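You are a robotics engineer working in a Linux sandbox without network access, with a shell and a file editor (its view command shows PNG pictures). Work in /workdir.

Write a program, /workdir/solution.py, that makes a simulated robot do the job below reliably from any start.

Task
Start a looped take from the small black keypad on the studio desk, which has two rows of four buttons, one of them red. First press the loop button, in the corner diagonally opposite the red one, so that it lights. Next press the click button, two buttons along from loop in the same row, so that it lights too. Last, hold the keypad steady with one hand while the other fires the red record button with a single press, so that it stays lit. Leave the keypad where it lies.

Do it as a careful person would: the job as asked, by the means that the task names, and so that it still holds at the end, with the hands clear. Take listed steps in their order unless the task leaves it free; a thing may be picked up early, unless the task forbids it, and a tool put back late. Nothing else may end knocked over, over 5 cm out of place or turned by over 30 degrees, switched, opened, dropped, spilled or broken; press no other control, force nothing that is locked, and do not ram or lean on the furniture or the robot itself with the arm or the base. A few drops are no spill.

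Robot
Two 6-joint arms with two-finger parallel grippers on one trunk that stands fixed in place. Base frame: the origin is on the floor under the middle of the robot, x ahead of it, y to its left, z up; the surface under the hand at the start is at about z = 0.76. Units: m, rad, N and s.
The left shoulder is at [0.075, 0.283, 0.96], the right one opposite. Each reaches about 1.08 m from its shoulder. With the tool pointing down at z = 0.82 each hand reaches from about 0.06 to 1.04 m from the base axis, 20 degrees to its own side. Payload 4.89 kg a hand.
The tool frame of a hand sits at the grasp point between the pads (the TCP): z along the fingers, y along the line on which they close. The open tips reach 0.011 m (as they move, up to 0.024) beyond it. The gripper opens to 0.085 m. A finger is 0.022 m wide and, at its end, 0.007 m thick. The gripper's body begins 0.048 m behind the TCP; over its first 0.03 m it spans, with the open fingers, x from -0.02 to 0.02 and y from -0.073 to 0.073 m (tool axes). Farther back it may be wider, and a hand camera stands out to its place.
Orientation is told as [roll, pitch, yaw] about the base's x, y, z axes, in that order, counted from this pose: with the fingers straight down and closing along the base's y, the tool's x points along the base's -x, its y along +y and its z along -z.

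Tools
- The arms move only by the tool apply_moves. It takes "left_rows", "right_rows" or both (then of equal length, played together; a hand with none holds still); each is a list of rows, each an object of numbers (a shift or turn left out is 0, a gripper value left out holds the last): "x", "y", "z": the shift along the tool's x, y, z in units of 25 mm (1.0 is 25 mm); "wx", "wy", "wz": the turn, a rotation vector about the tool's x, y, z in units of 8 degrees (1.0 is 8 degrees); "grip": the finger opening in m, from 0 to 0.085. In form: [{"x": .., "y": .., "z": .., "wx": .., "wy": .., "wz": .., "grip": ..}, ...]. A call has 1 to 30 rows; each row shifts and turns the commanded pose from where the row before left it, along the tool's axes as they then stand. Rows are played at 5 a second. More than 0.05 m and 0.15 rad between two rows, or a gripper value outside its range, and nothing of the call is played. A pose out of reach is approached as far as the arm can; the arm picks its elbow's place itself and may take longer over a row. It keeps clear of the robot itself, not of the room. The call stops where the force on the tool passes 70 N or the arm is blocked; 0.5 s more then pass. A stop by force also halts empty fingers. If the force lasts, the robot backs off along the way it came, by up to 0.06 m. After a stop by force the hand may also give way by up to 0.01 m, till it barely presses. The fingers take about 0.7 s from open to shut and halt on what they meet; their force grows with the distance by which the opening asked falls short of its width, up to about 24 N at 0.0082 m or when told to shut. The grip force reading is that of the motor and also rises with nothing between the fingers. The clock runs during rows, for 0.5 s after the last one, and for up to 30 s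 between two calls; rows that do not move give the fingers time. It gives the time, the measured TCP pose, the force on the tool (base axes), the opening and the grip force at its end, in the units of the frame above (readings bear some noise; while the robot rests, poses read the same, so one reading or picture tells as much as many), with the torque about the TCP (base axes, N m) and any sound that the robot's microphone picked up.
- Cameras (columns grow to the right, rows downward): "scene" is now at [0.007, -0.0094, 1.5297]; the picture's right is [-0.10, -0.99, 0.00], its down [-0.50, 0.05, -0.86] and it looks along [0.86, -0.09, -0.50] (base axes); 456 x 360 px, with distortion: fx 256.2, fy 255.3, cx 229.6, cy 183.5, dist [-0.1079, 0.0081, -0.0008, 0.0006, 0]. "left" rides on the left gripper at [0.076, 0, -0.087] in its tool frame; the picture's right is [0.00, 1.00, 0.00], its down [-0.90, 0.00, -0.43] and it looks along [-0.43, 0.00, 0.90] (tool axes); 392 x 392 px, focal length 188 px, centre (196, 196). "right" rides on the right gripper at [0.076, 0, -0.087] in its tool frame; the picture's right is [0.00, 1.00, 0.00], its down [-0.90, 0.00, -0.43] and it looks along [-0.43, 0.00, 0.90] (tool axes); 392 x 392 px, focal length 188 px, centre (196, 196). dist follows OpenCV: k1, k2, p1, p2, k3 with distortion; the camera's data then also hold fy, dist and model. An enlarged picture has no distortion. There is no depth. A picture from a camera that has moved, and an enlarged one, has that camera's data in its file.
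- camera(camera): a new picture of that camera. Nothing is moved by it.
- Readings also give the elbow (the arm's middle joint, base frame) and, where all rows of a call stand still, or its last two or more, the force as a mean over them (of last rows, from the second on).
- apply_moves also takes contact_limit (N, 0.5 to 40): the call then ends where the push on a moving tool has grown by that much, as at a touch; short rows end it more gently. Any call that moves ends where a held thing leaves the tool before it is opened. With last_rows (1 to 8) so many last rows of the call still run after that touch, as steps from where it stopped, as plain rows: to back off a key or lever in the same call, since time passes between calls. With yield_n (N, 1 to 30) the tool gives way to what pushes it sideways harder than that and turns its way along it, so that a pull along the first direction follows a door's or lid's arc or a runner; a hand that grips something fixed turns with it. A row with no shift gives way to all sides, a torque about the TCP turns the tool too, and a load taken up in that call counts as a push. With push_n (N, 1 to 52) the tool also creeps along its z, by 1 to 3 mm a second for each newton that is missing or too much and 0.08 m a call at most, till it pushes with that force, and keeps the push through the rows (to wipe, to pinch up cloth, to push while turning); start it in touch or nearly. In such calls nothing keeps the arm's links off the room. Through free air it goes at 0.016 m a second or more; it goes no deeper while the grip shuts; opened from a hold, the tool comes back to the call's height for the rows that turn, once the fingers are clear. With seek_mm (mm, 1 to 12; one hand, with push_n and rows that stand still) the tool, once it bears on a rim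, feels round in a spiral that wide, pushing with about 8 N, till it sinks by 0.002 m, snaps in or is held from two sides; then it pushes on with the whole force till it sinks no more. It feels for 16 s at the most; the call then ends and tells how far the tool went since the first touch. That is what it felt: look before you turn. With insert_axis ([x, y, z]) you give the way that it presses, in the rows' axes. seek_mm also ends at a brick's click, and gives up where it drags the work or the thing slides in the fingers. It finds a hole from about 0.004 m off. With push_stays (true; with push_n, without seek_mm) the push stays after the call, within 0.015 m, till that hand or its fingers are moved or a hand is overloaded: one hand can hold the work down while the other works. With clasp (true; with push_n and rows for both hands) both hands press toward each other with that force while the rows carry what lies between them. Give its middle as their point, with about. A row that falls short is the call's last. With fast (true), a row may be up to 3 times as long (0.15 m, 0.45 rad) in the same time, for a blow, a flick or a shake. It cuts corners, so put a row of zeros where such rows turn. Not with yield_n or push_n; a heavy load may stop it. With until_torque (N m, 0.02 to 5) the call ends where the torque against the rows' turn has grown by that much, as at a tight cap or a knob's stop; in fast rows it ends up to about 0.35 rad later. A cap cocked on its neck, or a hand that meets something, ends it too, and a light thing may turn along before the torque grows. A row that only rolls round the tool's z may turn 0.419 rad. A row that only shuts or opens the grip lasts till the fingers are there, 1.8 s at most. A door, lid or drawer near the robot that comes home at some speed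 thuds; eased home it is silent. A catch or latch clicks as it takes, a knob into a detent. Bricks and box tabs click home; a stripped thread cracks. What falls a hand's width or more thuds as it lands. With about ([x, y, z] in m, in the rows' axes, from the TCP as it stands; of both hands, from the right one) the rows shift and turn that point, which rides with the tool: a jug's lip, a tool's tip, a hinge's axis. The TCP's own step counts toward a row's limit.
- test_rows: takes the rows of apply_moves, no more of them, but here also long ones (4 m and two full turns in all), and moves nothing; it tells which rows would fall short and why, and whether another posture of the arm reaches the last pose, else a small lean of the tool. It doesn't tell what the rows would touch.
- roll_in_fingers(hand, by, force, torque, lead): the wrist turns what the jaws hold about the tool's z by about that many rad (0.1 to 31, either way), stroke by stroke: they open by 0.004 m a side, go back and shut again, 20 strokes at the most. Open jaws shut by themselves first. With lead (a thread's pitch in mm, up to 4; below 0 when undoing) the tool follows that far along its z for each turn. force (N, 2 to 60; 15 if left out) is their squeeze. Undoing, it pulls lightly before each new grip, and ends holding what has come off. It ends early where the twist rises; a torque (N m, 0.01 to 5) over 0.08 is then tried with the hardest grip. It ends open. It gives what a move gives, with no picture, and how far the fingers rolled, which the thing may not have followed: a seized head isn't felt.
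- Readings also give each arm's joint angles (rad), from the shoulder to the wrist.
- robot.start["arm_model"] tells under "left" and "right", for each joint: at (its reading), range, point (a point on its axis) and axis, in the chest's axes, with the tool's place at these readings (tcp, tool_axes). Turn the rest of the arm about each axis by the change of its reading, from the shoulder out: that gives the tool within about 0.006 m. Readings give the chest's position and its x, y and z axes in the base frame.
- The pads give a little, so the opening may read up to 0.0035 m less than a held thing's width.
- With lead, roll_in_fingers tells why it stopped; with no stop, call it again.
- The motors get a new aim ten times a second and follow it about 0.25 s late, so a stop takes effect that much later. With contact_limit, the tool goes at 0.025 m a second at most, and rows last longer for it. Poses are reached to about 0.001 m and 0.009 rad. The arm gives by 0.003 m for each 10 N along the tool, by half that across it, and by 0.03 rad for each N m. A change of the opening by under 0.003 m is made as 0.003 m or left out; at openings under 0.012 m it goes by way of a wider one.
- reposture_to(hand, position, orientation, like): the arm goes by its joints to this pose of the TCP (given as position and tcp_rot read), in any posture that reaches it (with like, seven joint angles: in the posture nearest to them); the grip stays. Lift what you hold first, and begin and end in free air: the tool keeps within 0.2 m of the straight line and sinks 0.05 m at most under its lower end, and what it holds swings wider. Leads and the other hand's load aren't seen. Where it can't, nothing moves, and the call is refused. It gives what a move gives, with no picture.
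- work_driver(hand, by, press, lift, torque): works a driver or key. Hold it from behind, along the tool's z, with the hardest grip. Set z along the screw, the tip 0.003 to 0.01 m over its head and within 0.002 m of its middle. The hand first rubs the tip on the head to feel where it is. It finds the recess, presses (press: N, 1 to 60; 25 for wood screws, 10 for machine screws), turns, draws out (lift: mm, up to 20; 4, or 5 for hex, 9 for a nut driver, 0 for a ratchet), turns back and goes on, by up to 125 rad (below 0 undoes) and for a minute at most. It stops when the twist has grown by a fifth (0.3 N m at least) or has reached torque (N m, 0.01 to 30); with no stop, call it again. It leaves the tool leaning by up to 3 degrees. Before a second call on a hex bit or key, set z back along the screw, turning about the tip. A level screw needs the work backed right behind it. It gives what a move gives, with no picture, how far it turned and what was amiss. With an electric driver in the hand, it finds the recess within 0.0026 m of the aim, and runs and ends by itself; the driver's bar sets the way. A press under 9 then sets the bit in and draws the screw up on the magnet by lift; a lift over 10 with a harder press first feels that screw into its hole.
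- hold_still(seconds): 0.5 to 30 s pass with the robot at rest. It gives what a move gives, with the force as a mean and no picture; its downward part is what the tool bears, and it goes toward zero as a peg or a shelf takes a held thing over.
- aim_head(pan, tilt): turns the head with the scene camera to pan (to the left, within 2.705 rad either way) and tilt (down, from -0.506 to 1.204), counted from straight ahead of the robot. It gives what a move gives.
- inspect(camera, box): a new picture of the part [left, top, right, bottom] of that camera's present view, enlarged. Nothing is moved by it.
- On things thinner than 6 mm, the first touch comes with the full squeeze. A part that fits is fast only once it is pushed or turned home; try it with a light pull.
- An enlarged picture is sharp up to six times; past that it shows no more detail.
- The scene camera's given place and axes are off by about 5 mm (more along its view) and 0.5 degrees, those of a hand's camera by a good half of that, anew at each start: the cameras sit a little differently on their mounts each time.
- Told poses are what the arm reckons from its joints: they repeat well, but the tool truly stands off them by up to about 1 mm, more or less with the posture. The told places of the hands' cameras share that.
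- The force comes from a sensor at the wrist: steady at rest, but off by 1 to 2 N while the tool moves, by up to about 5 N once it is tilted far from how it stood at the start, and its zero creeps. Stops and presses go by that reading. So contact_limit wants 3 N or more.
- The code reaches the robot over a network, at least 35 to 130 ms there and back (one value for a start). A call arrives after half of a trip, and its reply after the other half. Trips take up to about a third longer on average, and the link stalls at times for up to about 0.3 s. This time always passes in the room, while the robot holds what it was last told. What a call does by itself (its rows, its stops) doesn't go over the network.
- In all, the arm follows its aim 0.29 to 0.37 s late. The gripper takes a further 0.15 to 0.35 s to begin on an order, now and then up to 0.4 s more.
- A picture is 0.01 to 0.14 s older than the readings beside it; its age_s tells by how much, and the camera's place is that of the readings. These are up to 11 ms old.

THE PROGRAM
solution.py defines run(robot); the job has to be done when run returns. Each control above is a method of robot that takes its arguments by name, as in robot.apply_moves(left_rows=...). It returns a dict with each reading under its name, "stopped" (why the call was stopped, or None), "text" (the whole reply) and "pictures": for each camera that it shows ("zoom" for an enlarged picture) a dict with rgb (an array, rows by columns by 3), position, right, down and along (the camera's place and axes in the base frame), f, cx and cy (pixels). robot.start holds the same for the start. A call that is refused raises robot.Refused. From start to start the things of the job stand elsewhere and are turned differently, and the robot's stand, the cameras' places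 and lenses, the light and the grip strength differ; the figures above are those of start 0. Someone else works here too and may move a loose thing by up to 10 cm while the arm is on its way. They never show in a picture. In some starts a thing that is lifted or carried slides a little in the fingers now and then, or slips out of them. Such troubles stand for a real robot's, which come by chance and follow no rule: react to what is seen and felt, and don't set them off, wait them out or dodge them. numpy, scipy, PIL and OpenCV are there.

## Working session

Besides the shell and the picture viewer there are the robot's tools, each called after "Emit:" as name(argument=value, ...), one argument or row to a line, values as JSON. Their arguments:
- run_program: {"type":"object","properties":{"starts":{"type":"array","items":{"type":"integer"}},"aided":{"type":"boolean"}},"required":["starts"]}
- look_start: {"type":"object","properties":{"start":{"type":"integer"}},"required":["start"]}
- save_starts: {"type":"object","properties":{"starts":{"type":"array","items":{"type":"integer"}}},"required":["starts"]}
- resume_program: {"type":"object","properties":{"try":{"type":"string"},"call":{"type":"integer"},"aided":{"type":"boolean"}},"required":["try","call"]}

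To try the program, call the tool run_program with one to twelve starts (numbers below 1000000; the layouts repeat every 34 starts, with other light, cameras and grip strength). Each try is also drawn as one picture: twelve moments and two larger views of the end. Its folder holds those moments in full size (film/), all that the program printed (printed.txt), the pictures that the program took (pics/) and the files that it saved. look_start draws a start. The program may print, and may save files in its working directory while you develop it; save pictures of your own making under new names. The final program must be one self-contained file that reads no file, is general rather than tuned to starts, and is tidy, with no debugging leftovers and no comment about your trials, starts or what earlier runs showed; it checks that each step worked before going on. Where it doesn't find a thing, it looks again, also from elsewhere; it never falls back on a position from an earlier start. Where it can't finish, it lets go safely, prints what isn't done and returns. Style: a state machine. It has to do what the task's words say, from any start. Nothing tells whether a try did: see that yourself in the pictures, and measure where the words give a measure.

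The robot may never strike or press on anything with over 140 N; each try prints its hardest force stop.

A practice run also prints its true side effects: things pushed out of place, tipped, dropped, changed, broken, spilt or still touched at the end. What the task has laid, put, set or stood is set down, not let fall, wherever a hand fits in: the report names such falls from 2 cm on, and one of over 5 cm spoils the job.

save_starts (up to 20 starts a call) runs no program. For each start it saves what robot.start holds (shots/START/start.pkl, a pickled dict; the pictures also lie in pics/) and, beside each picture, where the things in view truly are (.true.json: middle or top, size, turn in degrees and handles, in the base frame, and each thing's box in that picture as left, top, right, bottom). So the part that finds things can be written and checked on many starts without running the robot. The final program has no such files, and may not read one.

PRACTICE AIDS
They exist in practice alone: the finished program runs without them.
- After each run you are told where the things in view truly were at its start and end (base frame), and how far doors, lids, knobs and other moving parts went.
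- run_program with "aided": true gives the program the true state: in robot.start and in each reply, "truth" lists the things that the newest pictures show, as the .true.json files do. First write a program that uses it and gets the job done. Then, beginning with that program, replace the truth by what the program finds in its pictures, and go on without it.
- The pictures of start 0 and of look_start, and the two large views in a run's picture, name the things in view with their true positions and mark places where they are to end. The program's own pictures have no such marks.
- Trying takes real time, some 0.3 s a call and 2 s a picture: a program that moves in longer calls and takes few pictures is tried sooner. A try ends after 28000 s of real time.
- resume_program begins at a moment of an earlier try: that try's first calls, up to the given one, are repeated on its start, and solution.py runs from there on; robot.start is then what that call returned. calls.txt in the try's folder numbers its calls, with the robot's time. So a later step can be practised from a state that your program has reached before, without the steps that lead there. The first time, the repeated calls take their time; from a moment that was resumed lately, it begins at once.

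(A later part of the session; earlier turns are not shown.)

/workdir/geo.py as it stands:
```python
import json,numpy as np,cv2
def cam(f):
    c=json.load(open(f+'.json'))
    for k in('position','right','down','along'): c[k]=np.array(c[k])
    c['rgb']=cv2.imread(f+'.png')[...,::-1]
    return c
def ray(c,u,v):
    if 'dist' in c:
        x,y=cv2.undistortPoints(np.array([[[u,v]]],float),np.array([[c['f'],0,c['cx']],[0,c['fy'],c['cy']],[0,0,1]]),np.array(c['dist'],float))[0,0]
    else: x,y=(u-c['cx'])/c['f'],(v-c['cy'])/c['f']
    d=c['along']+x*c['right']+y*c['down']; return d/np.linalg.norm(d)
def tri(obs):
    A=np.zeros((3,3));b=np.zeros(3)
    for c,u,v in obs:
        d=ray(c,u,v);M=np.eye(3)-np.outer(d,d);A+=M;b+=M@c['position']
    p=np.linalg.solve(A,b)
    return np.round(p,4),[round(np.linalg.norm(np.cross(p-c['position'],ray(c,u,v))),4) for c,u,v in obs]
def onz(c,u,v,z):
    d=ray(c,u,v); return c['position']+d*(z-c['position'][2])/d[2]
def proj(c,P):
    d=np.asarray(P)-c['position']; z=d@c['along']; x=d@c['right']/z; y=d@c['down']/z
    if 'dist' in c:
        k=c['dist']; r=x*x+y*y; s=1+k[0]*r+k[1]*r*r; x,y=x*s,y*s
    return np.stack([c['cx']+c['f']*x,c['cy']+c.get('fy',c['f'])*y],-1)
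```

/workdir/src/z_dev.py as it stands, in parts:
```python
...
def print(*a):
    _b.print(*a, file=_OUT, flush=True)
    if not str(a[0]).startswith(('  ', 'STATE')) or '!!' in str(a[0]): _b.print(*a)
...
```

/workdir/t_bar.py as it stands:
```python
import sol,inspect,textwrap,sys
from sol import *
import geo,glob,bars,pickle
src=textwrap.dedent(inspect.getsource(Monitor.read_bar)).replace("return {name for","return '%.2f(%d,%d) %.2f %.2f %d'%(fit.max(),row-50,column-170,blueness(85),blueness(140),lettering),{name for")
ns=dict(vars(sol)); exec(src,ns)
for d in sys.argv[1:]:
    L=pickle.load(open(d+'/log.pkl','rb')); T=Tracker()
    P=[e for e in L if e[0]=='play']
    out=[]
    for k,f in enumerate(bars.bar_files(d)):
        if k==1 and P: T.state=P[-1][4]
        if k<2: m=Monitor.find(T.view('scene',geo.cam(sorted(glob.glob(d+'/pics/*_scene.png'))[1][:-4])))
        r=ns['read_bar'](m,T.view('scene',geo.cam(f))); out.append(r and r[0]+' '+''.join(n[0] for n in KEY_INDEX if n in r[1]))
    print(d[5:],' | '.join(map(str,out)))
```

Emit:
run_program(
  starts=[225,226,227,228,230,231,232,233,235,236,237],
)

```text
start 225: the program ran to its end; ended at 119 s after 57 calls; force stops 0; side effects: none; picture: runs/013_start225/film.png
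truly, at the start (base frame, m): transport keypad middle [0.88, 0.102, 0.774], turned -88.0 degrees; keyboard arrow right key middle [0.763, 0.365, 0.77], slid to -0.0 (shut 0.0, open 0.002); keyboard arrow down key middle [0.763, 0.389, 0.77], slid to -0.0 (shut 0.0, open 0.002); keyboard arrow left key middle [0.764, 0.413, 0.77], slid to -0.0 (shut 0.0, open 0.002); keyboard number pad 0 key middle [0.786, 0.34, 0.77], slid to -0.0 (shut 0.0, open 0.002); keyboard number pad point key middle [0.785, 0.316, 0.77], slid to -0.0 (shut 0.0, open 0.002); keyboard number pad plus key middle [0.785, 0.292, 0.77], slid to -0.0 (shut 0.0, open 0.002); keyboard arrow up key middle [0.787, 0.388, 0.77], slid to -0.0 (shut 0.0, open 0.002); keyboard number pad 1 key middle [0.809, 0.34, 0.77], slid to -0.0 (shut 0.0, open 0.002); keyboard number pad 2 key middle [0.809, 0.316, 0.77], slid to -0.0 (shut 0.0, open 0.002); undo key middle [0.764, 0.461, 0.77], slid to -0.0 (shut 0.0, open 0.002); keyboard number pad 3 key middle [0.808, 0.292, 0.77], slid to -0.0 (shut 0.0, open 0.002); save key middle [0.811, 0.412, 0.77], slid to -0.0 (shut 0.0, open 0.002); keyboard star key middle [0.788, 0.46, 0.77], slid to -0.0 (shut 0.0, open 0.002); keyboard number pad 4 key middle [0.832, 0.339, 0.77], slid to -0.0 (shut 0.0, open 0.002); keyboard number pad 5 key middle [0.832, 0.315, 0.77], slid to -0.0 (shut 0.0, open 0.002)
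truly, at the end (base frame, m): transport loop button middle [0.862, 0.14, 0.781], slid to -0.0 (shut 0.0, open 0.003); transport click button middle [0.864, 0.088, 0.781], slid to -0.0 (shut 0.0, open 0.003); transport keypad middle [0.881, 0.102, 0.774], turned -88.0 degrees; transport record button middle [0.9, 0.063, 0.787], slid to -0.0 (shut 0.0, open 0.003); save key middle [0.811, 0.412, 0.77], slid to -0.0 (shut 0.0, open 0.002); computer keyboard middle [0.812, 0.495, 0.764], turned -91.0 degrees; computer mouse middle [0.755, 0.155, 0.773], turned -125.0 degrees; equaliser air knob middle [0.914, -0.338, 0.821], turned to 135.0 degrees (shut 0.0, open 270.0); equaliser bite knob middle [0.931, -0.282, 0.821], turned to 135.0 degrees (shut 0.0, open 270.0); compressor makeup knob middle [0.981, -0.385, 0.866], turned to 0.0 degrees (shut 0.0, open 270.0); equaliser body knob middle [0.948, -0.227, 0.821], turned to 135.0 degrees (shut 0.0, open 270.0); transport mark button middle [0.863, 0.114, 0.781], slid to -0.0 (shut 0.0, open 0.003); transport rewind button middle [0.898, 0.141, 0.787], slid to -0.0 (shut 0.0, open 0.003); compressor attack dial middle [0.999, -0.328, 0.866], turned to 0.0 degrees (shut 0.0, open 180.0); transport stop button middle [0.899, 0.115, 0.787], slid to -0.0 (shut 0.0, open 0.003)
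truly, parts that move: keyboard arrow right key slides from 0 (shut) to 2 (open) mm: -0 at the start, -0 to -0 on the way, -0 at the end; keyboard arrow down key slides from 0 (shut) to 2 (open) mm: -0 at the start, -0 to -0 on the way, -0 at the end; keyboard arrow left key slides from 0 (shut) to 2 (open) mm: -0 at the start, -0 to -0 on the way, -0 at the end; keyboard number pad 0 key slides from 0 (shut) to 2 (open) mm: -0 at the start, -0 to -0 on the way, -0 at the end; keyboard number pad point key slides from 0 (shut) to 2 (open) mm: -0 at the start, -0 to -0 on the way, -0 at the end; keyboard number pad plus key slides from 0 (shut) to 2 (open) mm: -0 at the start, -0 to -0 on the way, -0 at the end; keyboard arrow up key slides from 0 (shut) to 2 (open) mm: -0 at the start, -0 to -0 on the way, -0 at the end; keyboard number pad 1 key slides from 0 (shut) to 2 (open) mm: -0 at the start, -0 to -0 on the way, -0 at the end
The looped take is running.

start 226: the program ran to its end; ended at 120 s after 57 calls; force stops 0; side effects: none; picture: runs/013_start226/film.png
truly, at the start (base frame, m): transport loop button middle [0.914, -0.032, 0.781], slid to -0.0 (shut 0.0, open 0.003); transport click button middle [0.958, -0.005, 0.781], slid to -0.0 (shut 0.0, open 0.003); transport keypad middle [0.938, 0.003, 0.774], turned 32.0 degrees; keyboard arrow right key middle [0.763, 0.315, 0.77], slid to -0.0 (shut 0.0, open 0.002); keyboard arrow down key middle [0.763, 0.339, 0.77], slid to -0.0 (shut 0.0, open 0.002); keyboard arrow left key middle [0.764, 0.363, 0.77], slid to -0.0 (shut 0.0, open 0.002); keyboard arrow up key middle [0.787, 0.338, 0.77], slid to -0.0 (shut 0.0, open 0.002); keyboard number pad 0 key middle [0.786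, 0.29, 0.77], slid to -0.0 (shut 0.0, open 0.002); undo key middle [0.764, 0.411, 0.77], slid to -0.0 (shut 0.0, open 0.002); keyboard number pad point key middle [0.785, 0.266, 0.77], slid to -0.0 (shut 0.0, open 0.002); keyboard number pad 1 key middle [0.809, 0.29, 0.77], slid to -0.0 (shut 0.0, open 0.002); save key middle [0.811, 0.362, 0.77], slid to -0.0 (shut 0.0, open 0.002); equaliser bite knob middle [0.931, -0.332, 0.821], turned to 135.0 degrees (shut 0.0, open 270.0); keyboard number pad plus key middle [0.785, 0.242, 0.77], slid to -0.0 (shut 0.0, open 0.002); keyboard star key middle [0.788, 0.41, 0.77], slid to -0.0 (shut 0.0, open 0.002); equaliser body knob middle [0.948, -0.277, 0.821], turned to 135.0 degrees (shut 0.0, open 270.0)
truly, at the end (base frame, m): transport loop button middle [0.914, -0.032, 0.781], slid to -0.0 (shut 0.0, open 0.003); transport click button middle [0.958, -0.005, 0.781], slid to -0.0 (shut 0.0, open 0.003); transport keypad middle [0.938, 0.003, 0.774], turned 32.0 degrees; transport record button middle [0.961, 0.039, 0.787], slid to -0.0 (shut 0.0, open 0.003); undo key middle [0.764, 0.411, 0.77], slid to -0.0 (shut 0.0, open 0.002); save key middle [0.811, 0.362, 0.77], slid to -0.0 (shut 0.0, open 0.002); computer keyboard middle [0.812, 0.445, 0.764], turned -91.0 degrees; equaliser air knob middle [0.914, -0.388, 0.821], turned to 135.0 degrees (shut 0.0, open 270.0); computer mouse middle [0.755, 0.105, 0.773], turned -125.0 degrees; equaliser bite knob middle [0.931, -0.332, 0.821], turned to 135.0 degrees (shut 0.0, open 270.0); equaliser body knob middle [0.948, -0.277, 0.821], turned to 135.0 degrees (shut 0.0, open 270.0); compressor makeup knob middle [0.981, -0.435, 0.866], turned to 0.0 degrees (shut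 0.0, open 270.0); compressor attack dial middle [0.999, -0.378, 0.866], turned to 0.0 degrees (shut 0.0, open 180.0); equaliser bass knob middle [0.965, -0.221, 0.821], turned to 135.0 degrees (shut 0.0, open 270.0)
truly, parts that move: transport loop button slides from 0 (shut) to 3 (open) mm: -0 at the start, -0 to -0 on the way, -0 at the end; transport click button slides from 0 (shut) to 3 (open) mm: -0 at the start, -0 to -0 on the way, -0 at the end; keyboard arrow right key slides from 0 (shut) to 2 (open) mm: -0 at the start, -0 to -0 on the way, -0 at the end; keyboard arrow down key slides from 0 (shut) to 2 (open) mm: -0 at the start, -0 to -0 on the way, -0 at the end; keyboard arrow left key slides from 0 (shut) to 2 (open) mm: -0 at the start, -0 to -0 on the way, -0 at the end; keyboard arrow up key slides from 0 (shut) to 2 (open) mm: -0 at the start, -0 to -0 on the way, -0 at the end; keyboard number pad 0 key slides from 0 (shut) to 2 (open) mm: -0 at the start, -0 to -0 on the way, -0 at the end; undo key slides from 0 (shut) to 2 (open) mm: -0 at the start, -0 to -0 on the way, -0 at the end
The looped take is running.

start 227: the program ran to its end; ended at 109 s after 53 calls; force stops 0; side effects: none; picture: runs/013_start227/film.png
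truly, at the start (base frame, m): transport loop button middle [0.876, 0.108, 0.781], slid to -0.0 (shut 0.0, open 0.003); transport click button middle [0.868, 0.057, 0.781], slid to -0.0 (shut 0.0, open 0.003); transport keypad middle [0.887, 0.067, 0.774], turned -99.0 degrees; equaliser air knob middle [0.914, -0.338, 0.821], turned to 135.0 degrees (shut 0.0, open 270.0); equaliser bite knob middle [0.931, -0.282, 0.821], turned to 135.0 degrees (shut 0.0, open 270.0); equaliser body knob middle [0.948, -0.227, 0.821], turned to 135.0 degrees (shut 0.0, open 270.0); equaliser bass knob middle [0.965, -0.171, 0.821], turned to 135.0 degrees (shut 0.0, open 270.0); computer mouse middle [0.755, 0.155, 0.773], turned -125.0 degrees; keyboard arrow right key middle [0.763, 0.365, 0.77], slid to -0.0 (shut 0.0, open 0.002); compressor attack dial middle [0.999, -0.328, 0.866], turned to 0.0 degrees (shut 0.0, open 180.0); keyboard number pad plus key middle [0.785, 0.292, 0.77], slid to -0.0 (shut 0.0, open 0.002); compressor makeup knob middle [0.981, -0.385, 0.866], turned to 0.0 degrees (shut 0.0, open 270.0); keyboard arrow down key middle [0.763, 0.389, 0.77], slid to -0.0 (shut 0.0, open 0.002); keyboard number pad point key middle [0.785, 0.316, 0.77], slid to -0.0 (shut 0.0, open 0.002); keyboard number pad 0 key middle [0.786, 0.34, 0.77], slid to -0.0 (shut 0.0, open 0.002); keyboard arrow left key middle [0.764, 0.413, 0.77], slid to -0.0 (shut 0.0, open 0.002)
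truly, at the end (base frame, m): transport click button middle [0.868, 0.057, 0.781], slid to -0.0 (shut 0.0, open 0.003); transport keypad middle [0.888, 0.067, 0.774], turned -99.0 degrees; transport record button middle [0.899, 0.025, 0.787], slid to -0.0 (shut 0.0, open 0.003); save key middle [0.811, 0.412, 0.77], slid to -0.0 (shut 0.0, open 0.002); computer keyboard middle [0.812, 0.495, 0.764], turned -91.0 degrees; computer mouse middle [0.755, 0.155, 0.773], turned -125.0 degrees; equaliser air knob middle [0.914, -0.338, 0.821], turned to 135.0 degrees (shut 0.0, open 270.0); equaliser bite knob middle [0.931, -0.282, 0.821], turned to 135.0 degrees (shut 0.0, open 270.0); compressor makeup knob middle [0.981, -0.385, 0.866], turned to 0.0 degrees (shut 0.0, open 270.0); equaliser body knob middle [0.948, -0.227, 0.821], turned to 135.0 degrees (shut 0.0, open 270.0); compressor attack dial middle [0.999, -0.328, 0.866], turned to 0.0 degrees (shut 0.0, open 180.0)
truly, parts that move: transport loop button slides from 0 (shut) to 3 (open) mm: -0 at the start, -0 to -0 on the way, -0 at the end; transport click button slides from 0 (shut) to 3 (open) mm: -0 at the start, -0 to -0 on the way, -0 at the end; equaliser air knob turns from 0 (shut) to 270 (open) degrees: 135 at the start, 135 to 135 on the way, 135 at the end; equaliser bite knob turns from 0 (shut) to 270 (open) degrees: 135 at the start, 135 to 135 on the way, 135 at the end; equaliser body knob turns from 0 (shut) to 270 (open) degrees: 135 at the start, 135 to 135 on the way, 135 at the end; equaliser bass knob turns from 0 (shut) to 270 (open) degrees: 135 at the start, 135 to 135 on the way, 135 at the end; keyboard arrow right key slides from 0 (shut) to 2 (open) mm: -0 at the start, -0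 to -0 on the way, -0 at the end; compressor attack dial turns from 0 (shut) to 180 (open) degrees: 0 at the start, 0 to 0 on the way, 0 at the end
The looped take is running.

start 228: the program ran to its end; ended at 108 s after 55 calls; force stops 0; side effects: none; picture: runs/013_start228/film.png
truly, at the start (base frame, m): transport keypad middle [0.964, 0.114, 0.774], turned -141.0 degrees; transport record button middle [0.945, 0.075, 0.787], slid to -0.0 (shut 0.0, open 0.003); keyboard arrow right key middle [0.813, 0.415, 0.77], slid to -0.0 (shut 0.0, open 0.002); keyboard arrow down key middle [0.813, 0.439, 0.77], slid to -0.0 (shut 0.0, open 0.002); keyboard arrow left key middle [0.814, 0.463, 0.77], slid to -0.0 (shut 0.0, open 0.002); keyboard arrow up key middle [0.837, 0.438, 0.77], slid to -0.0 (shut 0.0, open 0.002); keyboard number pad 0 key middle [0.836, 0.39, 0.77], slid to -0.0 (shut 0.0, open 0.002); undo key middle [0.814, 0.511, 0.77], slid to -0.0 (shut 0.0, open 0.002); keyboard number pad point key middle [0.835, 0.366, 0.77], slid to -0.0 (shut 0.0, open 0.002); keyboard number pad plus key middle [0.835, 0.342, 0.77], slid to -0.0 (shut 0.0, open 0.002); keyboard number pad 1 key middle [0.859, 0.39, 0.77], slid to -0.0 (shut 0.0, open 0.002); keyboard star key middle [0.838, 0.51, 0.77], slid to -0.0 (shut 0.0, open 0.002); keyboard number pad 2 key middle [0.859, 0.366, 0.77], slid to -0.0 (shut 0.0, open 0.002); save key middle [0.861, 0.462, 0.77], slid to -0.0 (shut 0.0, open 0.002); keyboard number pad 3 key middle [0.858, 0.342, 0.77], slid to -0.0 (shut 0.0, open 0.002); keyboard question mark key middle [0.838, 0.534, 0.77], slid to -0.0 (shut 0.0, open 0.002)
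truly, at the end (base frame, m): transport loop button middle [0.984, 0.152, 0.781], slid to -0.0 (shut 0.0, open 0.003); transport click button middle [0.943, 0.119, 0.781], slid to -0.0 (shut 0.0, open 0.003); transport keypad middle [0.964, 0.114, 0.774], turned -141.0 degrees; transport record button middle [0.945, 0.075, 0.787], slid to -0.0 (shut 0.0, open 0.003); computer mouse middle [0.805, 0.205, 0.773], turned -125.0 degrees; computer keyboard middle [0.862, 0.545, 0.764], turned -91.0 degrees; equaliser air knob middle [0.964, -0.288, 0.821], turned to 135.0 degrees (shut 0.0, open 270.0); equaliser bite knob middle [0.981, -0.232, 0.821], turned to 135.0 degrees (shut 0.0, open 270.0)
truly, parts that move: transport record button slides from 0 (shut) to 3 (open) mm: -0 at the start, -0 to -0 on the way, -0 at the end; keyboard arrow right key slides from 0 (shut) to 2 (open) mm: -0 at the start, -0 to -0 on the way, -0 at the end; keyboard arrow down key slides from 0 (shut) to 2 (open) mm: -0 at the start, -0 to -0 on the way, -0 at the end; keyboard arrow left key slides from 0 (shut) to 2 (open) mm: -0 at the start, -0 to -0 on the way, -0 at the end; keyboard arrow up key slides from 0 (shut) to 2 (open) mm: -0 at the start, -0 to -0 on the way, -0 at the end; keyboard number pad 0 key slides from 0 (shut) to 2 (open) mm: -0 at the start, -0 to -0 on the way, -0 at the end; undo key slides from 0 (shut) to 2 (open) mm: -0 at the start, -0 to -0 on the way, -0 at the end; keyboard number pad point key slides from 0 (shut) to 2 (open) mm: -0 at the start, -0 to -0 on the way, -0 at the end
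The looped take is running.

start 230: the program ran to its end; ended at 118 s after 55 calls; force stops 0; side effects: none; picture: runs/013_start230/film.png
truly, at the start (base frame, m): transport keypad middle [0.934, 0.047, 0.774], turned -74.0 degrees; keyboard arrow right key middle [0.763, 0.365, 0.77], slid to -0.0 (shut 0.0, open 0.002); keyboard number pad plus key middle [0.785, 0.292, 0.77], slid to -0.0 (shut 0.0, open 0.002); keyboard arrow down key middle [0.763, 0.389, 0.77], slid to -0.0 (shut 0.0, open 0.002); keyboard number pad point key middle [0.785, 0.316, 0.77], slid to -0.0 (shut 0.0, open 0.002); keyboard number pad 0 key middle [0.786, 0.34, 0.77], slid to -0.0 (shut 0.0, open 0.002); computer mouse middle [0.755, 0.155, 0.773], turned -125.0 degrees; keyboard arrow left key middle [0.764, 0.413, 0.77], slid to -0.0 (shut 0.0, open 0.002); keyboard arrow up key middle [0.787, 0.388, 0.77], slid to -0.0 (shut 0.0, open 0.002); keyboard number pad 3 key middle [0.808, 0.292, 0.77], slid to -0.0 (shut 0.0, open 0.002); keyboard number pad 2 key middle [0.809, 0.316, 0.77], slid to -0.0 (shut 0.0, open 0.002); keyboard number pad 1 key middle [0.809, 0.34, 0.77], slid to -0.0 (shut 0.0, open 0.002); undo key middle [0.764, 0.461, 0.77], slid to -0.0 (shut 0.0, open 0.002); keyboard number pad 6 key middle [0.831, 0.291, 0.77], slid to -0.0 (shut 0.0, open 0.002); keyboard number pad 5 key middle [0.832, 0.315, 0.77], slid to -0.0 (shut 0.0, open 0.002); keyboard number pad 4 key middle [0.832, 0.339, 0.77], slid to -0.0 (shut 0.0, open 0.002)
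truly, at the end (base frame, m): transport loop button middle [0.907, 0.079, 0.781], slid to -0.0 (shut 0.0, open 0.003); transport click button middle [0.921, 0.029, 0.781], slid to -0.0 (shut 0.0, open 0.003); transport keypad middle [0.934, 0.047, 0.774], turned -74.0 degrees; computer keyboard middle [0.812, 0.495, 0.764], turned -91.0 degrees; computer mouse middle [0.755, 0.155, 0.773], turned -125.0 degrees; equaliser bite knob middle [0.931, -0.282, 0.821], turned to 135.0 degrees (shut 0.0, open 270.0); equaliser body knob middle [0.948, -0.227, 0.821], turned to 135.0 degrees (shut 0.0, open 270.0)
truly, parts that move: keyboard arrow right key slides from 0 (shut) to 2 (open) mm: -0 at the start, -0 to -0 on the way, -0 at the end; keyboard number pad plus key slides from 0 (shut) to 2 (open) mm: -0 at the start, -0 to -0 on the way, -0 at the end; keyboard arrow down key slides from 0 (shut) to 2 (open) mm: -0 at the start, -0 to -0 on the way, -0 at the end; keyboard number pad point key slides from 0 (shut) to 2 (open) mm: -0 at the start, -0 to -0 on the way, -0 at the end; keyboard number pad 0 key slides from 0 (shut) to 2 (open) mm: -0 at the start, -0 to -0 on the way, -0 at the end; keyboard arrow left key slides from 0 (shut) to 2 (open) mm: -0 at the start, -0 to -0 on the way, -0 at the end; keyboard arrow up key slides from 0 (shut) to 2 (open) mm: -0 at the start, -0 to -0 on the way, -0 at the end; keyboard number pad 3 key slides from 0 (shut) to 2 (open) mm: -0 at the start, -0 to -0 on the way, -0 at the end
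The looped take is running.

start 231: the program ran to its end; ended at 122 s after 55 calls; force stops 0; side effects: none; picture: runs/013_start231/film.png
truly, at the start (base frame, m): transport loop button middle [0.865, 0.061, 0.781], slid to -0.0 (shut 0.0, open 0.003); transport keypad middle [0.905, 0.075, 0.774], turned -5.0 degrees; keyboard number pad plus key middle [0.785, 0.292, 0.77], slid to -0.0 (shut 0.0, open 0.002); keyboard number pad point key middle [0.785, 0.316, 0.77], slid to -0.0 (shut 0.0, open 0.002); keyboard arrow right key middle [0.763, 0.365, 0.77], slid to -0.0 (shut 0.0, open 0.002); keyboard number pad 0 key middle [0.786, 0.34, 0.77], slid to -0.0 (shut 0.0, open 0.002); keyboard number pad 3 key middle [0.808, 0.292, 0.77], slid to -0.0 (shut 0.0, open 0.002); keyboard number pad 2 key middle [0.809, 0.316, 0.77], slid to -0.0 (shut 0.0, open 0.002); keyboard arrow down key middle [0.763, 0.389, 0.77], slid to -0.0 (shut 0.0, open 0.002); keyboard number pad 1 key middle [0.809, 0.34, 0.77], slid to -0.0 (shut 0.0, open 0.002); computer mouse middle [0.755, 0.155, 0.773], turned -125.0 degrees; keyboard number pad 6 key middle [0.831, 0.291, 0.77], slid to -0.0 (shut 0.0, open 0.002); keyboard number pad 5 key middle [0.832, 0.315, 0.77], slid to -0.0 (shut 0.0, open 0.002); keyboard arrow up key middle [0.787, 0.388, 0.77], slid to -0.0 (shut 0.0, open 0.002); keyboard arrow left key middle [0.764, 0.413, 0.77], slid to -0.0 (shut 0.0, open 0.002); keyboard number pad 4 key middle [0.832, 0.339, 0.77], slid to -0.0 (shut 0.0, open 0.002)
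truly, at the end (base frame, m): transport loop button middle [0.865, 0.062, 0.781], slid to -0.0 (shut 0.0, open 0.003); transport click button middle [0.917, 0.057, 0.781], slid to -0.0 (shut 0.0, open 0.003); transport keypad middle [0.906, 0.075, 0.774], turned -5.0 degrees; transport record button middle [0.946, 0.09, 0.787], slid to -0.0 (shut 0.0, open 0.003); computer keyboard middle [0.812, 0.495, 0.764], turned -91.0 degrees; computer mouse middle [0.755, 0.155, 0.773], turned -125.0 degrees; equaliser bite knob middle [0.931, -0.282, 0.821], turned to 135.0 degrees (shut 0.0, open 270.0); equaliser body knob middle [0.948, -0.227, 0.821], turned to 135.0 degrees (shut 0.0, open 270.0); transport rewind button middle [0.869, 0.097, 0.787], slid to -0.0 (shut 0.0, open 0.003)
truly, parts that move: transport loop button slides from 0 (shut) to 3 (open) mm: -0 at the start, -0 to -0 on the way, -0 at the end; keyboard number pad plus key slides from 0 (shut) to 2 (open) mm: -0 at the start, -0 to -0 on the way, -0 at the end; keyboard number pad point key slides from 0 (shut) to 2 (open) mm: -0 at the start, -0 to -0 on the way, -0 at the end; keyboard arrow right key slides from 0 (shut) to 2 (open) mm: -0 at the start, -0 to -0 on the way, -0 at the end; keyboard number pad 0 key slides from 0 (shut) to 2 (open) mm: -0 at the start, -0 to -0 on the way, -0 at the end; keyboard number pad 3 key slides from 0 (shut) to 2 (open) mm: -0 at the start, -0 to -0 on the way, -0 at the end; keyboard number pad 2 key slides from 0 (shut) to 2 (open) mm: -0 at the start, -0 to -0 on the way, -0 at the end; keyboard arrow down key slides from 0 (shut) to 2 (open) mm: -0 at the start, -0 to -0 on the way, -0 at the end
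The looped take is running.

start 232: the program ran to its end; ended at 113 s after 55 calls; force stops 0; side effects: none; picture: runs/013_start232/film.png
truly, at the start (base frame, m): transport loop button middle [0.894, 0.084, 0.781], slid to -0.0 (shut 0.0, open 0.003); transport keypad middle [0.92, 0.05, 0.774], turned -77.0 degrees; keyboard arrow right key middle [0.763, 0.365, 0.77], slid to -0.0 (shut 0.0, open 0.002); keyboard number pad plus key middle [0.785, 0.292, 0.77], slid to -0.0 (shut 0.0, open 0.002); keyboard number pad point key middle [0.785, 0.316, 0.77], slid to -0.0 (shut 0.0, open 0.002); keyboard number pad 0 key middle [0.786, 0.34, 0.77], slid to -0.0 (shut 0.0, open 0.002); keyboard arrow down key middle [0.763, 0.389, 0.77], slid to -0.0 (shut 0.0, open 0.002); computer mouse middle [0.755, 0.155, 0.773], turned -125.0 degrees; keyboard number pad 3 key middle [0.808, 0.292, 0.77], slid to -0.0 (shut 0.0, open 0.002); keyboard number pad 2 key middle [0.809, 0.316, 0.77], slid to -0.0 (shut 0.0, open 0.002); keyboard arrow left key middle [0.764, 0.413, 0.77], slid to -0.0 (shut 0.0, open 0.002); keyboard arrow up key middle [0.787, 0.388, 0.77], slid to -0.0 (shut 0.0, open 0.002); keyboard number pad 1 key middle [0.809, 0.34, 0.77], slid to -0.0 (shut 0.0, open 0.002); keyboard number pad 6 key middle [0.831, 0.291, 0.77], slid to -0.0 (shut 0.0, open 0.002); keyboard number pad 5 key middle [0.832, 0.315, 0.77], slid to -0.0 (shut 0.0, open 0.002); keyboard number pad 4 key middle [0.832, 0.339, 0.77], slid to -0.0 (shut 0.0, open 0.002)
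truly, at the end (base frame, m): transport loop button middle [0.895, 0.084, 0.781], slid to -0.0 (shut 0.0, open 0.003); transport click button middle [0.906, 0.033, 0.781], slid to -0.0 (shut 0.0, open 0.003); transport keypad middle [0.92, 0.05, 0.774], turned -77.0 degrees; transport record button middle [0.947, 0.016, 0.787], slid to -0.0 (shut 0.0, open 0.003); computer keyboard middle [0.812, 0.495, 0.764], turned -91.0 degrees; computer mouse middle [0.755, 0.155, 0.773], turned -125.0 degrees; equaliser bite knob middle [0.931, -0.282, 0.821], turned to 135.0 degrees (shut 0.0, open 270.0); equaliser body knob middle [0.948, -0.227, 0.821], turned to 135.0 degrees (shut 0.0, open 270.0)
truly, parts that move: transport loop button slides from 0 (shut) to 3 (open) mm: -0 at the start, -0 to -0 on the way, -0 at the end; keyboard arrow right key slides from 0 (shut) to 2 (open) mm: -0 at the start, -0 to -0 on the way, -0 at the end; keyboard number pad plus key slides from 0 (shut) to 2 (open) mm: -0 at the start, -0 to -0 on the way, -0 at the end; keyboard number pad point key slides from 0 (shut) to 2 (open) mm: -0 at the start, -0 to -0 on the way, -0 at the end; keyboard number pad 0 key slides from 0 (shut) to 2 (open) mm: -0 at the start, -0 to -0 on the way, -0 at the end; keyboard arrow down key slides from 0 (shut) to 2 (open) mm: -0 at the start, -0 to -0 on the way, -0 at the end; keyboard number pad 3 key slides from 0 (shut) to 2 (open) mm: -0 at the start, -0 to -0 on the way, -0 at the end; keyboard number pad 2 key slides from 0 (shut) to 2 (open) mm: -0 at the start, -0 to -0 on the way, -0 at the end
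The looped take is running.

start 233: the program ran to its end; ended at 108 s after 55 calls; force stops 0; side effects: none; picture: runs/013_start233/film.png
truly, at the start (base frame, m): transport loop button middle [0.949, 0.05, 0.781], slid to -0.0 (shut 0.0, open 0.003); transport click button middle [0.911, 0.015, 0.781], slid to -0.0 (shut 0.0, open 0.003); transport keypad middle [0.932, 0.011, 0.774], turned -137.0 degrees; transport record button middle [0.916, -0.029, 0.787], slid to -0.0 (shut 0.0, open 0.003); equaliser air knob middle [0.914, -0.388, 0.821], turned to 135.0 degrees (shut 0.0, open 270.0); equaliser bite knob middle [0.931, -0.332, 0.821], turned to 135.0 degrees (shut 0.0, open 270.0); equaliser body knob middle [0.948, -0.277, 0.821], turned to 135.0 degrees (shut 0.0, open 270.0); computer mouse middle [0.755, 0.105, 0.773], turned -125.0 degrees; keyboard number pad plus key middle [0.785, 0.242, 0.77], slid to -0.0 (shut 0.0, open 0.002); keyboard arrow right key middle [0.763, 0.315, 0.77], slid to -0.0 (shut 0.0, open 0.002); keyboard number pad point key middle [0.785, 0.266, 0.77], slid to -0.0 (shut 0.0, open 0.002); keyboard number pad 0 key middle [0.786, 0.29, 0.77], slid to -0.0 (shut 0.0, open 0.002); keyboard arrow down key middle [0.763, 0.339, 0.77], slid to -0.0 (shut 0.0, open 0.002); keyboard number pad 3 key middle [0.808, 0.242, 0.77], slid to -0.0 (shut 0.0, open 0.002); equaliser bass knob middle [0.965, -0.221, 0.821], turned to 135.0 degrees (shut 0.0, open 270.0); keyboard number pad 2 key middle [0.809, 0.266, 0.77], slid to -0.0 (shut 0.0, open 0.002)
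truly, at the end (base frame, m): transport loop button middle [0.949, 0.05, 0.781], slid to -0.0 (shut 0.0, open 0.003); transport click button middle [0.911, 0.014, 0.781], slid to -0.0 (shut 0.0, open 0.003); transport keypad middle [0.932, 0.011, 0.774], turned -137.0 degrees; transport record button middle [0.916, -0.029, 0.787], slid to -0.0 (shut 0.0, open 0.003); undo key middle [0.764, 0.411, 0.77], slid to -0.0 (shut 0.0, open 0.002); computer keyboard middle [0.812, 0.445, 0.764], turned -91.0 degrees; computer mouse middle [0.755, 0.105, 0.773], turned -125.0 degrees; equaliser body knob middle [0.948, -0.277, 0.821], turned to 135.0 degrees (shut 0.0, open 270.0); equaliser bass knob middle [0.965, -0.221, 0.821], turned to 135.0 degrees (shut 0.0, open 270.0)
truly, parts that move: transport loop button slides from 0 (shut) to 3 (open) mm: -0 at the start, -0 to -0 on the way, -0 at the end; transport click button slides from 0 (shut) to 3 (open) mm: -0 at the start, -0 to -0 on the way, -0 at the end; transport record button slides from 0 (shut) to 3 (open) mm: -0 at the start, -0 to -0 on the way, -0 at the end; equaliser air knob turns from 0 (shut) to 270 (open) degrees: 135 at the start, 135 to 135 on the way, 135 at the end; equaliser bite knob turns from 0 (shut) to 270 (open) degrees: 135 at the start, 135 to 135 on the way, 135 at the end; equaliser body knob turns from 0 (shut) to 270 (open) degrees: 135 at the start, 135 to 135 on the way, 135 at the end; keyboard number pad plus key slides from 0 (shut) to 2 (open) mm: -0 at the start, -0 to -0 on the way, -0 at the end; keyboard arrow right key slides from 0 (shut) to 2 (open) mm: -0 at the start, -0 to -0 on the way, -0 at the end
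The looped take is running.

start 235: the program ran to its end; ended at 112 s after 55 calls; force stops 0; side effects: none; picture: runs/013_start235/film.png
truly, at the start (base frame, m): transport keypad middle [0.953, 0.03, 0.774], turned 179.0 degrees; keyboard arrow right key middle [0.763, 0.365, 0.77], slid to -0.0 (shut 0.0, open 0.002); keyboard number pad plus key middle [0.785, 0.292, 0.77], slid to -0.0 (shut 0.0, open 0.002); keyboard arrow down key middle [0.763, 0.389, 0.77], slid to -0.0 (shut 0.0, open 0.002); keyboard number pad point key middle [0.785, 0.316, 0.77], slid to -0.0 (shut 0.0, open 0.002); computer mouse middle [0.755, 0.155, 0.773], turned -125.0 degrees; keyboard number pad 0 key middle [0.786, 0.34, 0.77], slid to -0.0 (shut 0.0, open 0.002); keyboard arrow left key middle [0.764, 0.413, 0.77], slid to -0.0 (shut 0.0, open 0.002); keyboard arrow up key middle [0.787, 0.388, 0.77], slid to -0.0 (shut 0.0, open 0.002); keyboard number pad 3 key middle [0.808, 0.292, 0.77], slid to -0.0 (shut 0.0, open 0.002); keyboard number pad 2 key middle [0.809, 0.316, 0.77], slid to -0.0 (shut 0.0, open 0.002); keyboard number pad 1 key middle [0.809, 0.34, 0.77], slid to -0.0 (shut 0.0, open 0.002); undo key middle [0.764, 0.461, 0.77], slid to -0.0 (shut 0.0, open 0.002); keyboard number pad 6 key middle [0.831, 0.291, 0.77], slid to -0.0 (shut 0.0, open 0.002); keyboard number pad 5 key middle [0.832, 0.315, 0.77], slid to -0.0 (shut 0.0, open 0.002); keyboard number pad 4 key middle [0.832, 0.339, 0.77], slid to -0.0 (shut 0.0, open 0.002)
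truly, at the end (base frame, m): transport loop button middle [0.993, 0.046, 0.781], slid to -0.0 (shut 0.0, open 0.003); transport click button middle [0.941, 0.047, 0.781], slid to -0.0 (shut 0.0, open 0.003); transport keypad middle [0.953, 0.03, 0.774], turned 179.0 degrees; transport record button middle [0.914, 0.012, 0.787], slid to -0.0 (shut 0.0, open 0.003); save key middle [0.811, 0.412, 0.77], slid to -0.0 (shut 0.0, open 0.002); computer keyboard middle [0.812, 0.495, 0.764], turned -91.0 degrees; computer mouse middle [0.755, 0.155, 0.773], turned -125.0 degrees; equaliser air knob middle [0.914, -0.338, 0.821], turned to 135.0 degrees (shut 0.0, open 270.0); equaliser bite knob middle [0.931, -0.282, 0.821], turned to 135.0 degrees (shut 0.0, open 270.0); compressor makeup knob middle [0.981, -0.385, 0.866], turned to 0.0 degrees (shut 0.0, open 270.0); equaliser body knob middle [0.948, -0.227, 0.821], turned to 135.0 degrees (shut 0.0, open 270.0)
truly, parts that move: keyboard arrow right key slides from 0 (shut) to 2 (open) mm: -0 at the start, -0 to -0 on the way, -0 at the end; keyboard number pad plus key slides from 0 (shut) to 2 (open) mm: -0 at the start, -0 to -0 on the way, -0 at the end; keyboard arrow down key slides from 0 (shut) to 2 (open) mm: -0 at the start, -0 to -0 on the way, -0 at the end; keyboard number pad point key slides from 0 (shut) to 2 (open) mm: -0 at the start, -0 to -0 on the way, -0 at the end; keyboard number pad 0 key slides from 0 (shut) to 2 (open) mm: -0 at the start, -0 to -0 on the way, -0 at the end; keyboard arrow left key slides from 0 (shut) to 2 (open) mm: -0 at the start, -0 to -0 on the way, -0 at the end; keyboard arrow up key slides from 0 (shut) to 2 (open) mm: -0 at the start, -0 to -0 on the way, -0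 at the end; keyboard number pad 3 key slides from 0 (shut) to 2 (open) mm: -0 at the start, -0 to -0 on the way, -0 at the end
The looped take is running.

start 236: the program ran to its end; ended at 112 s after 55 calls; force stops 0; side effects: none; picture: runs/013_start236/film.png
truly, at the start (base frame, m): transport loop button middle [0.917, 0.234, 0.781], slid to -0.0 (shut 0.0, open 0.003); transport click button middle [0.912, 0.183, 0.781], slid to -0.0 (shut 0.0, open 0.003); transport keypad middle [0.93, 0.194, 0.774], turned -95.0 degrees; transport record button middle [0.944, 0.153, 0.787], slid to -0.0 (shut 0.0, open 0.003); keyboard arrow right key middle [0.813, 0.415, 0.77], slid to -0.0 (shut 0.0, open 0.002); keyboard arrow down key middle [0.813, 0.439, 0.77], slid to -0.0 (shut 0.0, open 0.002); keyboard arrow left key middle [0.814, 0.463, 0.77], slid to -0.0 (shut 0.0, open 0.002); keyboard number pad point key middle [0.835, 0.366, 0.77], slid to -0.0 (shut 0.0, open 0.002); keyboard number pad 0 key middle [0.836, 0.39, 0.77], slid to -0.0 (shut 0.0, open 0.002); keyboard number pad plus key middle [0.835, 0.342, 0.77], slid to -0.0 (shut 0.0, open 0.002); keyboard arrow up key middle [0.837, 0.438, 0.77], slid to -0.0 (shut 0.0, open 0.002); undo key middle [0.814, 0.511, 0.77], slid to -0.0 (shut 0.0, open 0.002); computer mouse middle [0.805, 0.205, 0.773], turned -125.0 degrees; keyboard number pad 2 key middle [0.858, 0.366, 0.77], slid to -0.0 (shut 0.0, open 0.002); keyboard number pad 1 key middle [0.859, 0.39, 0.77], slid to -0.0 (shut 0.0, open 0.002); keyboard number pad 3 key middle [0.858, 0.342, 0.77], slid to -0.0 (shut 0.0, open 0.002)
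truly, at the end (base frame, m): transport loop button middle [0.917, 0.234, 0.781], slid to -0.0 (shut 0.0, open 0.003); transport click button middle [0.912, 0.183, 0.781], slid to -0.0 (shut 0.0, open 0.003); transport keypad middle [0.931, 0.194, 0.774], turned -96.0 degrees; transport record button middle [0.945, 0.153, 0.787], slid to -0.0 (shut 0.0, open 0.003); keyboard arrow right key middle [0.813, 0.415, 0.77], slid to -0.0 (shut 0.0, open 0.002); keyboard number pad 0 key middle [0.836, 0.39, 0.77], slid to -0.0 (shut 0.0, open 0.002); keyboard number pad 2 key middle [0.858, 0.366, 0.77], slid to -0.0 (shut 0.0, open 0.002); computer mouse middle [0.805, 0.205, 0.773], turned -125.0 degrees; save key middle [0.861, 0.462, 0.77], slid to -0.0 (shut 0.0, open 0.002); keyboard number pad 9 key middle [0.904, 0.341, 0.77], slid to -0.0 (shut 0.0, open 0.002); computer keyboard middle [0.862, 0.545, 0.764], turned -91.0 degrees; transport mark button middle [0.915, 0.209, 0.781], slid to -0.0 (shut 0.0, open 0.003); transport bounce button middle [0.91, 0.157, 0.781], slid to -0.0 (shut 0.0, open 0.003); transport rewind button middle [0.953, 0.231, 0.787], slid to -0.0 (shut 0.0, open 0.003); transport stop button middle [0.95, 0.205, 0.787], slid to -0.0 (shut 0.0, open 0.003); transport play button middle [0.947, 0.179, 0.787], slid to -0.0 (shut 0.0, open 0.003)
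truly, parts that move: transport loop button slides from 0 (shut) to 3 (open) mm: -0 at the start, -0 to -0 on the way, -0 at the end; transport click button slides from 0 (shut) to 3 (open) mm: -0 at the start, -0 to -0 on the way, -0 at the end; transport record button slides from 0 (shut) to 3 (open) mm: -0 at the start, -0 to -0 on the way, -0 at the end; keyboard arrow right key slides from 0 (shut) to 2 (open) mm: -0 at the start, -0 to -0 on the way, -0 at the end; keyboard arrow down key slides from 0 (shut) to 2 (open) mm: -0 at the start, -0 to -0 on the way, -0 at the end; keyboard arrow left key slides from 0 (shut) to 2 (open) mm: -0 at the start, -0 to -0 on the way, -0 at the end; keyboard number pad point key slides from 0 (shut) to 2 (open) mm: -0 at the start, -0 to -0 on the way, -0 at the end; keyboard number pad 0 key slides from 0 (shut) to 2 (open) mm: -0 at the start, -0 to -0 on the way, -0 at the end
The looped take is running.

start 237: the program ran to its end; ended at 111 s after 55 calls; force stops 0; side effects: none; picture: runs/013_start237/film.png
truly, at the start (base frame, m): transport loop button middle [0.936, 0.085, 0.781], slid to -0.0 (shut 0.0, open 0.003); transport click button middle [0.914, 0.038, 0.781], slid to -0.0 (shut 0.0, open 0.003); transport keypad middle [0.935, 0.043, 0.774], turned -115.0 degrees; transport record button middle [0.935, 0.0, 0.787], slid to -0.0 (shut 0.0, open 0.003); equaliser air knob middle [0.914, -0.338, 0.821], turned to 135.0 degrees (shut 0.0, open 270.0); equaliser bite knob middle [0.931, -0.282, 0.821], turned to 135.0 degrees (shut 0.0, open 270.0); compressor makeup knob middle [0.981, -0.385, 0.866], turned to 0.0 degrees (shut 0.0, open 270.0); equaliser body knob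 middle [0.948, -0.227, 0.821], turned to 135.0 degrees (shut 0.0, open 270.0); compressor attack dial middle [0.999, -0.328, 0.866], turned to 0.0 degrees (shut 0.0, open 180.0); computer mouse middle [0.755, 0.155, 0.773], turned -125.0 degrees; compressor ratio dial middle [1.016, -0.271, 0.866], turned to 0.0 degrees (shut 0.0, open 180.0); keyboard number pad plus key middle [0.785, 0.292, 0.77], slid to -0.0 (shut 0.0, open 0.002); equaliser bass knob middle [0.965, -0.171, 0.821], turned to 135.0 degrees (shut 0.0, open 270.0); keyboard arrow right key middle [0.763, 0.365, 0.77], slid to -0.0 (shut 0.0, open 0.002); keyboard number pad point key middle [0.785, 0.316, 0.77], slid to -0.0 (shut 0.0, open 0.002); keyboard number pad 0 key middle [0.786, 0.34, 0.77], slid to -0.0 (shut 0.0, open 0.002)
truly, at the end (base frame, m): transport loop button middle [0.936, 0.085, 0.781], slid to -0.0 (shut 0.0, open 0.003); transport click button middle [0.914, 0.038, 0.781], slid to -0.0 (shut 0.0, open 0.003); transport keypad middle [0.935, 0.043, 0.774], turned -115.0 degrees; transport record button middle [0.936, 0.0, 0.787], slid to -0.0 (shut 0.0, open 0.003); computer keyboard middle [0.812, 0.495, 0.764], turned -91.0 degrees; computer mouse middle [0.755, 0.155, 0.773], turned -125.0 degrees; equaliser air knob middle [0.914, -0.338, 0.821], turned to 135.0 degrees (shut 0.0, open 270.0); equaliser bite knob middle [0.931, -0.282, 0.821], turned to 135.0 degrees (shut 0.0, open 270.0); equaliser body knob middle [0.948, -0.227, 0.821], turned to 135.0 degrees (shut 0.0, open 270.0)
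truly, parts that move: transport loop button slides from 0 (shut) to 3 (open) mm: -0 at the start, -0 to -0 on the way, -0 at the end; transport click button slides from 0 (shut) to 3 (open) mm: -0 at the start, -0 to -0 on the way, -0 at the end; transport record button slides from 0 (shut) to 3 (open) mm: -0 at the start, -0 to -0 on the way, -0 at the end; equaliser air knob turns from 0 (shut) to 270 (open) degrees: 135 at the start, 135 to 135 on the way, 135 at the end; equaliser bite knob turns from 0 (shut) to 270 (open) degrees: 135 at the start, 135 to 135 on the way, 135 at the end; compressor makeup knob turns from 0 (shut) to 270 (open) degrees: 0 at the start, 0 to 0 on the way, 0 at the end; equaliser body knob turns from 0 (shut) to 270 (open) degrees: 135 at the start, 135 to 135 on the way, 135 at the end; compressor attack dial turns from 0 (shut) to 180 (open) degrees: 0 at the start, 0 to 0 on the way, 0 at the end
The looped take is running.
```

```bash
cd /workdir; for d in runs/013_*; do echo -n "$d "; grep -c '!!' $d/dev.txt | tr '\n' ' '; grep sight $d/dev.txt | tail -n +3 | awk '{printf "%s/%s ", substr($3,1,1), $4}'; echo; done; python3 t_bar.py runs/013_* | tail -20; ls runs/013_start236/pics | grep png | tr '\n' ' '; cat bars.py
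```

```text
runs/013_start225 0 l/01234567 l/01234567 l/01234567 l/123567 l/01234567 l/012345 l/01234567 l/1234567 r/01234567 r/0123456 
runs/013_start226 0 l/01234567 l/01234567 l/01234567 l/1234567 l/1234567 l/367 l/01234567 l/0123567 r/237 r/False 
runs/013_start227 0 l/01234567 l/01234567 l/01234567 l/1234567 l/01234567 l/012345 l/123567 l/3567 r/123567 r/12356 
runs/013_start228 0 l/01234567 l/01234567 l/01234567 l/124567 l/01234567 l/0134567 l/01234567 l/01234567 r/01234567 r/0123456 
runs/013_start230 0 l/01234567 l/01234567 l/01234567 l/1234567 l/01234567 l/012345 r/01234567 r/01234567 l/1237 l/False 
runs/013_start231 0 r/01234567 r/01234567 r/01234567 r/123567 r/01234567 r/0134567 l/01234567 l/0123567 r/01234567 r/03456 
runs/013_start232 0 l/01234567 l/01234567 l/01234567 l/1234567 l/01234567 l/012345 l/01234567 l/01234567 r/01234567 r/1456 
runs/013_start233 0 l/01234567 l/01234567 l/01234567 l/124567 l/01234567 l/0134567 l/01234567 l/0124567 r/01234567 r/0123456 
runs/013_start235 0 l/01234567 l/01234567 l/01234567 l/1234567 l/01234567 l/01234567 l/01234567 l/0124567 r/0234567 r/03456 
runs/013_start236 0 l/01234567 l/01234567 l/01234567 l/123567 l/01234567 l/01345 l/01234567 l/01234567 r/01234567 r/01245 
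runs/013_start237 0 l/01234567 l/01234567 l/01234567 l/01234567 l/01234567 l/01345 l/01234567 l/01234567 r/0124567 r/012456 
013_start225 0.72(-3,-28) -0.00 0.02 109  | 0.81(1,-28) -0.01 0.05 110  | 0.81(0,-28) 0.30 0.06 109 l | 0.82(1,-28) 0.30 -0.58 109 lc | 0.82(1,-28) 0.30 -0.58 100 lcr
013_start226 0.78(1,-29) 0.00 0.06 109  | 0.83(1,-28) 0.00 0.06 109  | 0.83(1,-28) 0.30 0.06 109 l | 0.84(1,-28) 0.30 -0.61 109 lc | 0.84(1,-28) 0.30 -0.61 99 lcr
013_start227 0.75(-4,-31) 0.00 0.04 110  | 0.81(2,-28) -0.00 0.06 109  | 0.80(2,-28) 0.31 0.06 109 l | 0.81(2,-28) 0.31 -0.63 109 lc | 0.81(1,-28) 0.31 -0.63 100 lcr
013_start228 0.77(2,-29) 0.00 0.07 109  | 0.83(1,-28) -0.00 0.06 109  | 0.83(1,-28) 0.29 0.06 109 l | 0.83(1,-28) 0.30 -0.59 109 lc | 0.82(1,-28) 0.30 -0.59 100 lcr
013_start230 0.74(-2,-27) -0.00 0.05 109  | 0.83(1,-27) -0.00 0.06 109  | 0.83(1,-27) 0.29 0.06 109 l | 0.83(1,-27) 0.30 -0.58 109 lc | 0.83(1,-27) 0.30 -0.58 100 lcr
013_start231 0.78(0,-27) -0.00 0.06 110  | 0.85(1,-28) -0.00 0.06 110  | 0.84(1,-28) 0.29 0.06 110 l | 0.85(1,-28) 0.29 -0.57 109 lc | 0.85(1,-28) 0.29 -0.56 100 lcr
013_start232 0.71(-7,-29) 0.00 0.03 109  | 0.85(0,-28) -0.00 0.06 109  | 0.85(0,-28) 0.29 0.06 110 l | 0.85(0,-28) 0.29 -0.57 110 lc | 0.85(0,-29) 0.29 -0.57 100 lcr
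013_start233 0.77(-2,-32) -0.00 0.05 109  | 0.82(0,-30) -0.00 0.06 109  | 0.82(0,-30) 0.30 0.06 109 l | 0.82(0,-30) 0.30 -0.63 109 lc | 0.82(0,-30) 0.30 -0.63 100 lcr
013_start235 0.78(0,-29) -0.00 0.06 109  | 0.83(0,-28) -0.00 0.05 110  | 0.83(0,-28) 0.30 0.05 110 l | 0.83(0,-28) 0.30 -0.61 110 lc | 0.83(0,-28) 0.30 -0.61 100 lcr
013_start236 0.77(0,-29) -0.00 0.06 109  | 0.82(2,-28) -0.00 0.07 109  | 0.82(2,-28) 0.31 0.07 109 l | 0.82(2,-28) 0.31 -0.62 109 lc | 0.82(2,-28) 0.31 -0.62 100 lcr
013_start237 0.77(0,-27) -0.00 0.06 110  | 0.84(0,-29) -0.00 0.05 109  | 0.84(0,-29) 0.28 0.05 109 l | 0.84(0,-29) 0.29 -0.56 109 lc | 0.84(0,-29) 0.28 -0.56 100 lcr
000_left.png 000_right.png 000_scene.png 005_scene.png 006_zoom.png 007_zoom.png 008_zoom.png 011_left.png 012_zoom.png 015_left.png 016_zoom.png 017_zoom.png 020_left.png 021_zoom.png 023_left.png 024_zoom.png 028_zoom.png 030_left.png 031_zoom.png 034_left.png 035_zoom.png 039_zoom.png 043_left.png 044_zoom.png 046_left.png 047_zoom.png 054_right.png 055_zoom.png 058_right.png 059_zoom.png 069_zoom.png import sys,glob,pickle,json,numpy as np,cv2,show,geo
def bar_files(d):
    out=[]
    for f in sorted(glob.glob(d+'/pics/*_zoom.json')):
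        c=json.load(open(f))
        if c['position'][2]>1.4:
            c=geo.cam(f[:-5]); d=geo.ray(c,228,180)
            if d[2]>-0.42 and d[1]>0.1: out.append(f[:-5])
    return out
if __name__=='__main__':
    ims=[]; n=0
    ds=sys.argv[1:]
    fs=[bar_files(d) for d in ds]; n=max(map(len,fs))
    for F in fs:
        for i in range(n):
            ims.append(cv2.imread(F[i]+'.png')[70:190,30:430] if i<len(F) else np.zeros((120,400,3),np.uint8))
    show.montage(ims,n,'/tmp/a.png',1,0.75)
```

```bash
cd /workdir; python3 - <<'E'
import cv2,numpy as np,glob
d='runs/013_start236/pics/'
ims=[cv2.imread(d+n+'_zoom.png') for n in ('021','031','044','055')]
d2='runs/013_start226/pics/'
z=sorted(glob.glob(d2+'*_zoom.png')); print(z)
ims+= [cv2.imread(f) for f in z[-3:-1]]
z=sorted(glob.glob('runs/013_start230/pics/*_zoom.png'))
ims+= [cv2.imread(f) for f in z[-3:-1]]
ims=[cv2.resize(np.clip(255*(i/255.)**0.6,0,255).astype(np.uint8),(392,392)) for i in ims]
cv2.imwrite('/tmp/a.png',np.vstack([np.hstack(ims[:4]),np.hstack(ims[4:])]))
E
```

```text
['runs/013_start226/pics/006_zoom.png', 'runs/013_start226/pics/007_zoom.png', 'runs/013_start226/pics/008_zoom.png', 'runs/013_start226/pics/012_zoom.png', 'runs/013_start226/pics/016_zoom.png', 'runs/013_start226/pics/017_zoom.png', 'runs/013_start226/pics/020_zoom.png', 'runs/013_start226/pics/024_zoom.png', 'runs/013_start226/pics/028_zoom.png', 'runs/013_start226/pics/031_zoom.png', 'runs/013_start226/pics/035_zoom.png', 'runs/013_start226/pics/039_zoom.png', 'runs/013_start226/pics/046_zoom.png', 'runs/013_start226/pics/050_zoom.png', 'runs/013_start226/pics/058_zoom.png', 'runs/013_start226/pics/062_zoom.png', 'runs/013_start226/pics/073_zoom.png']
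```

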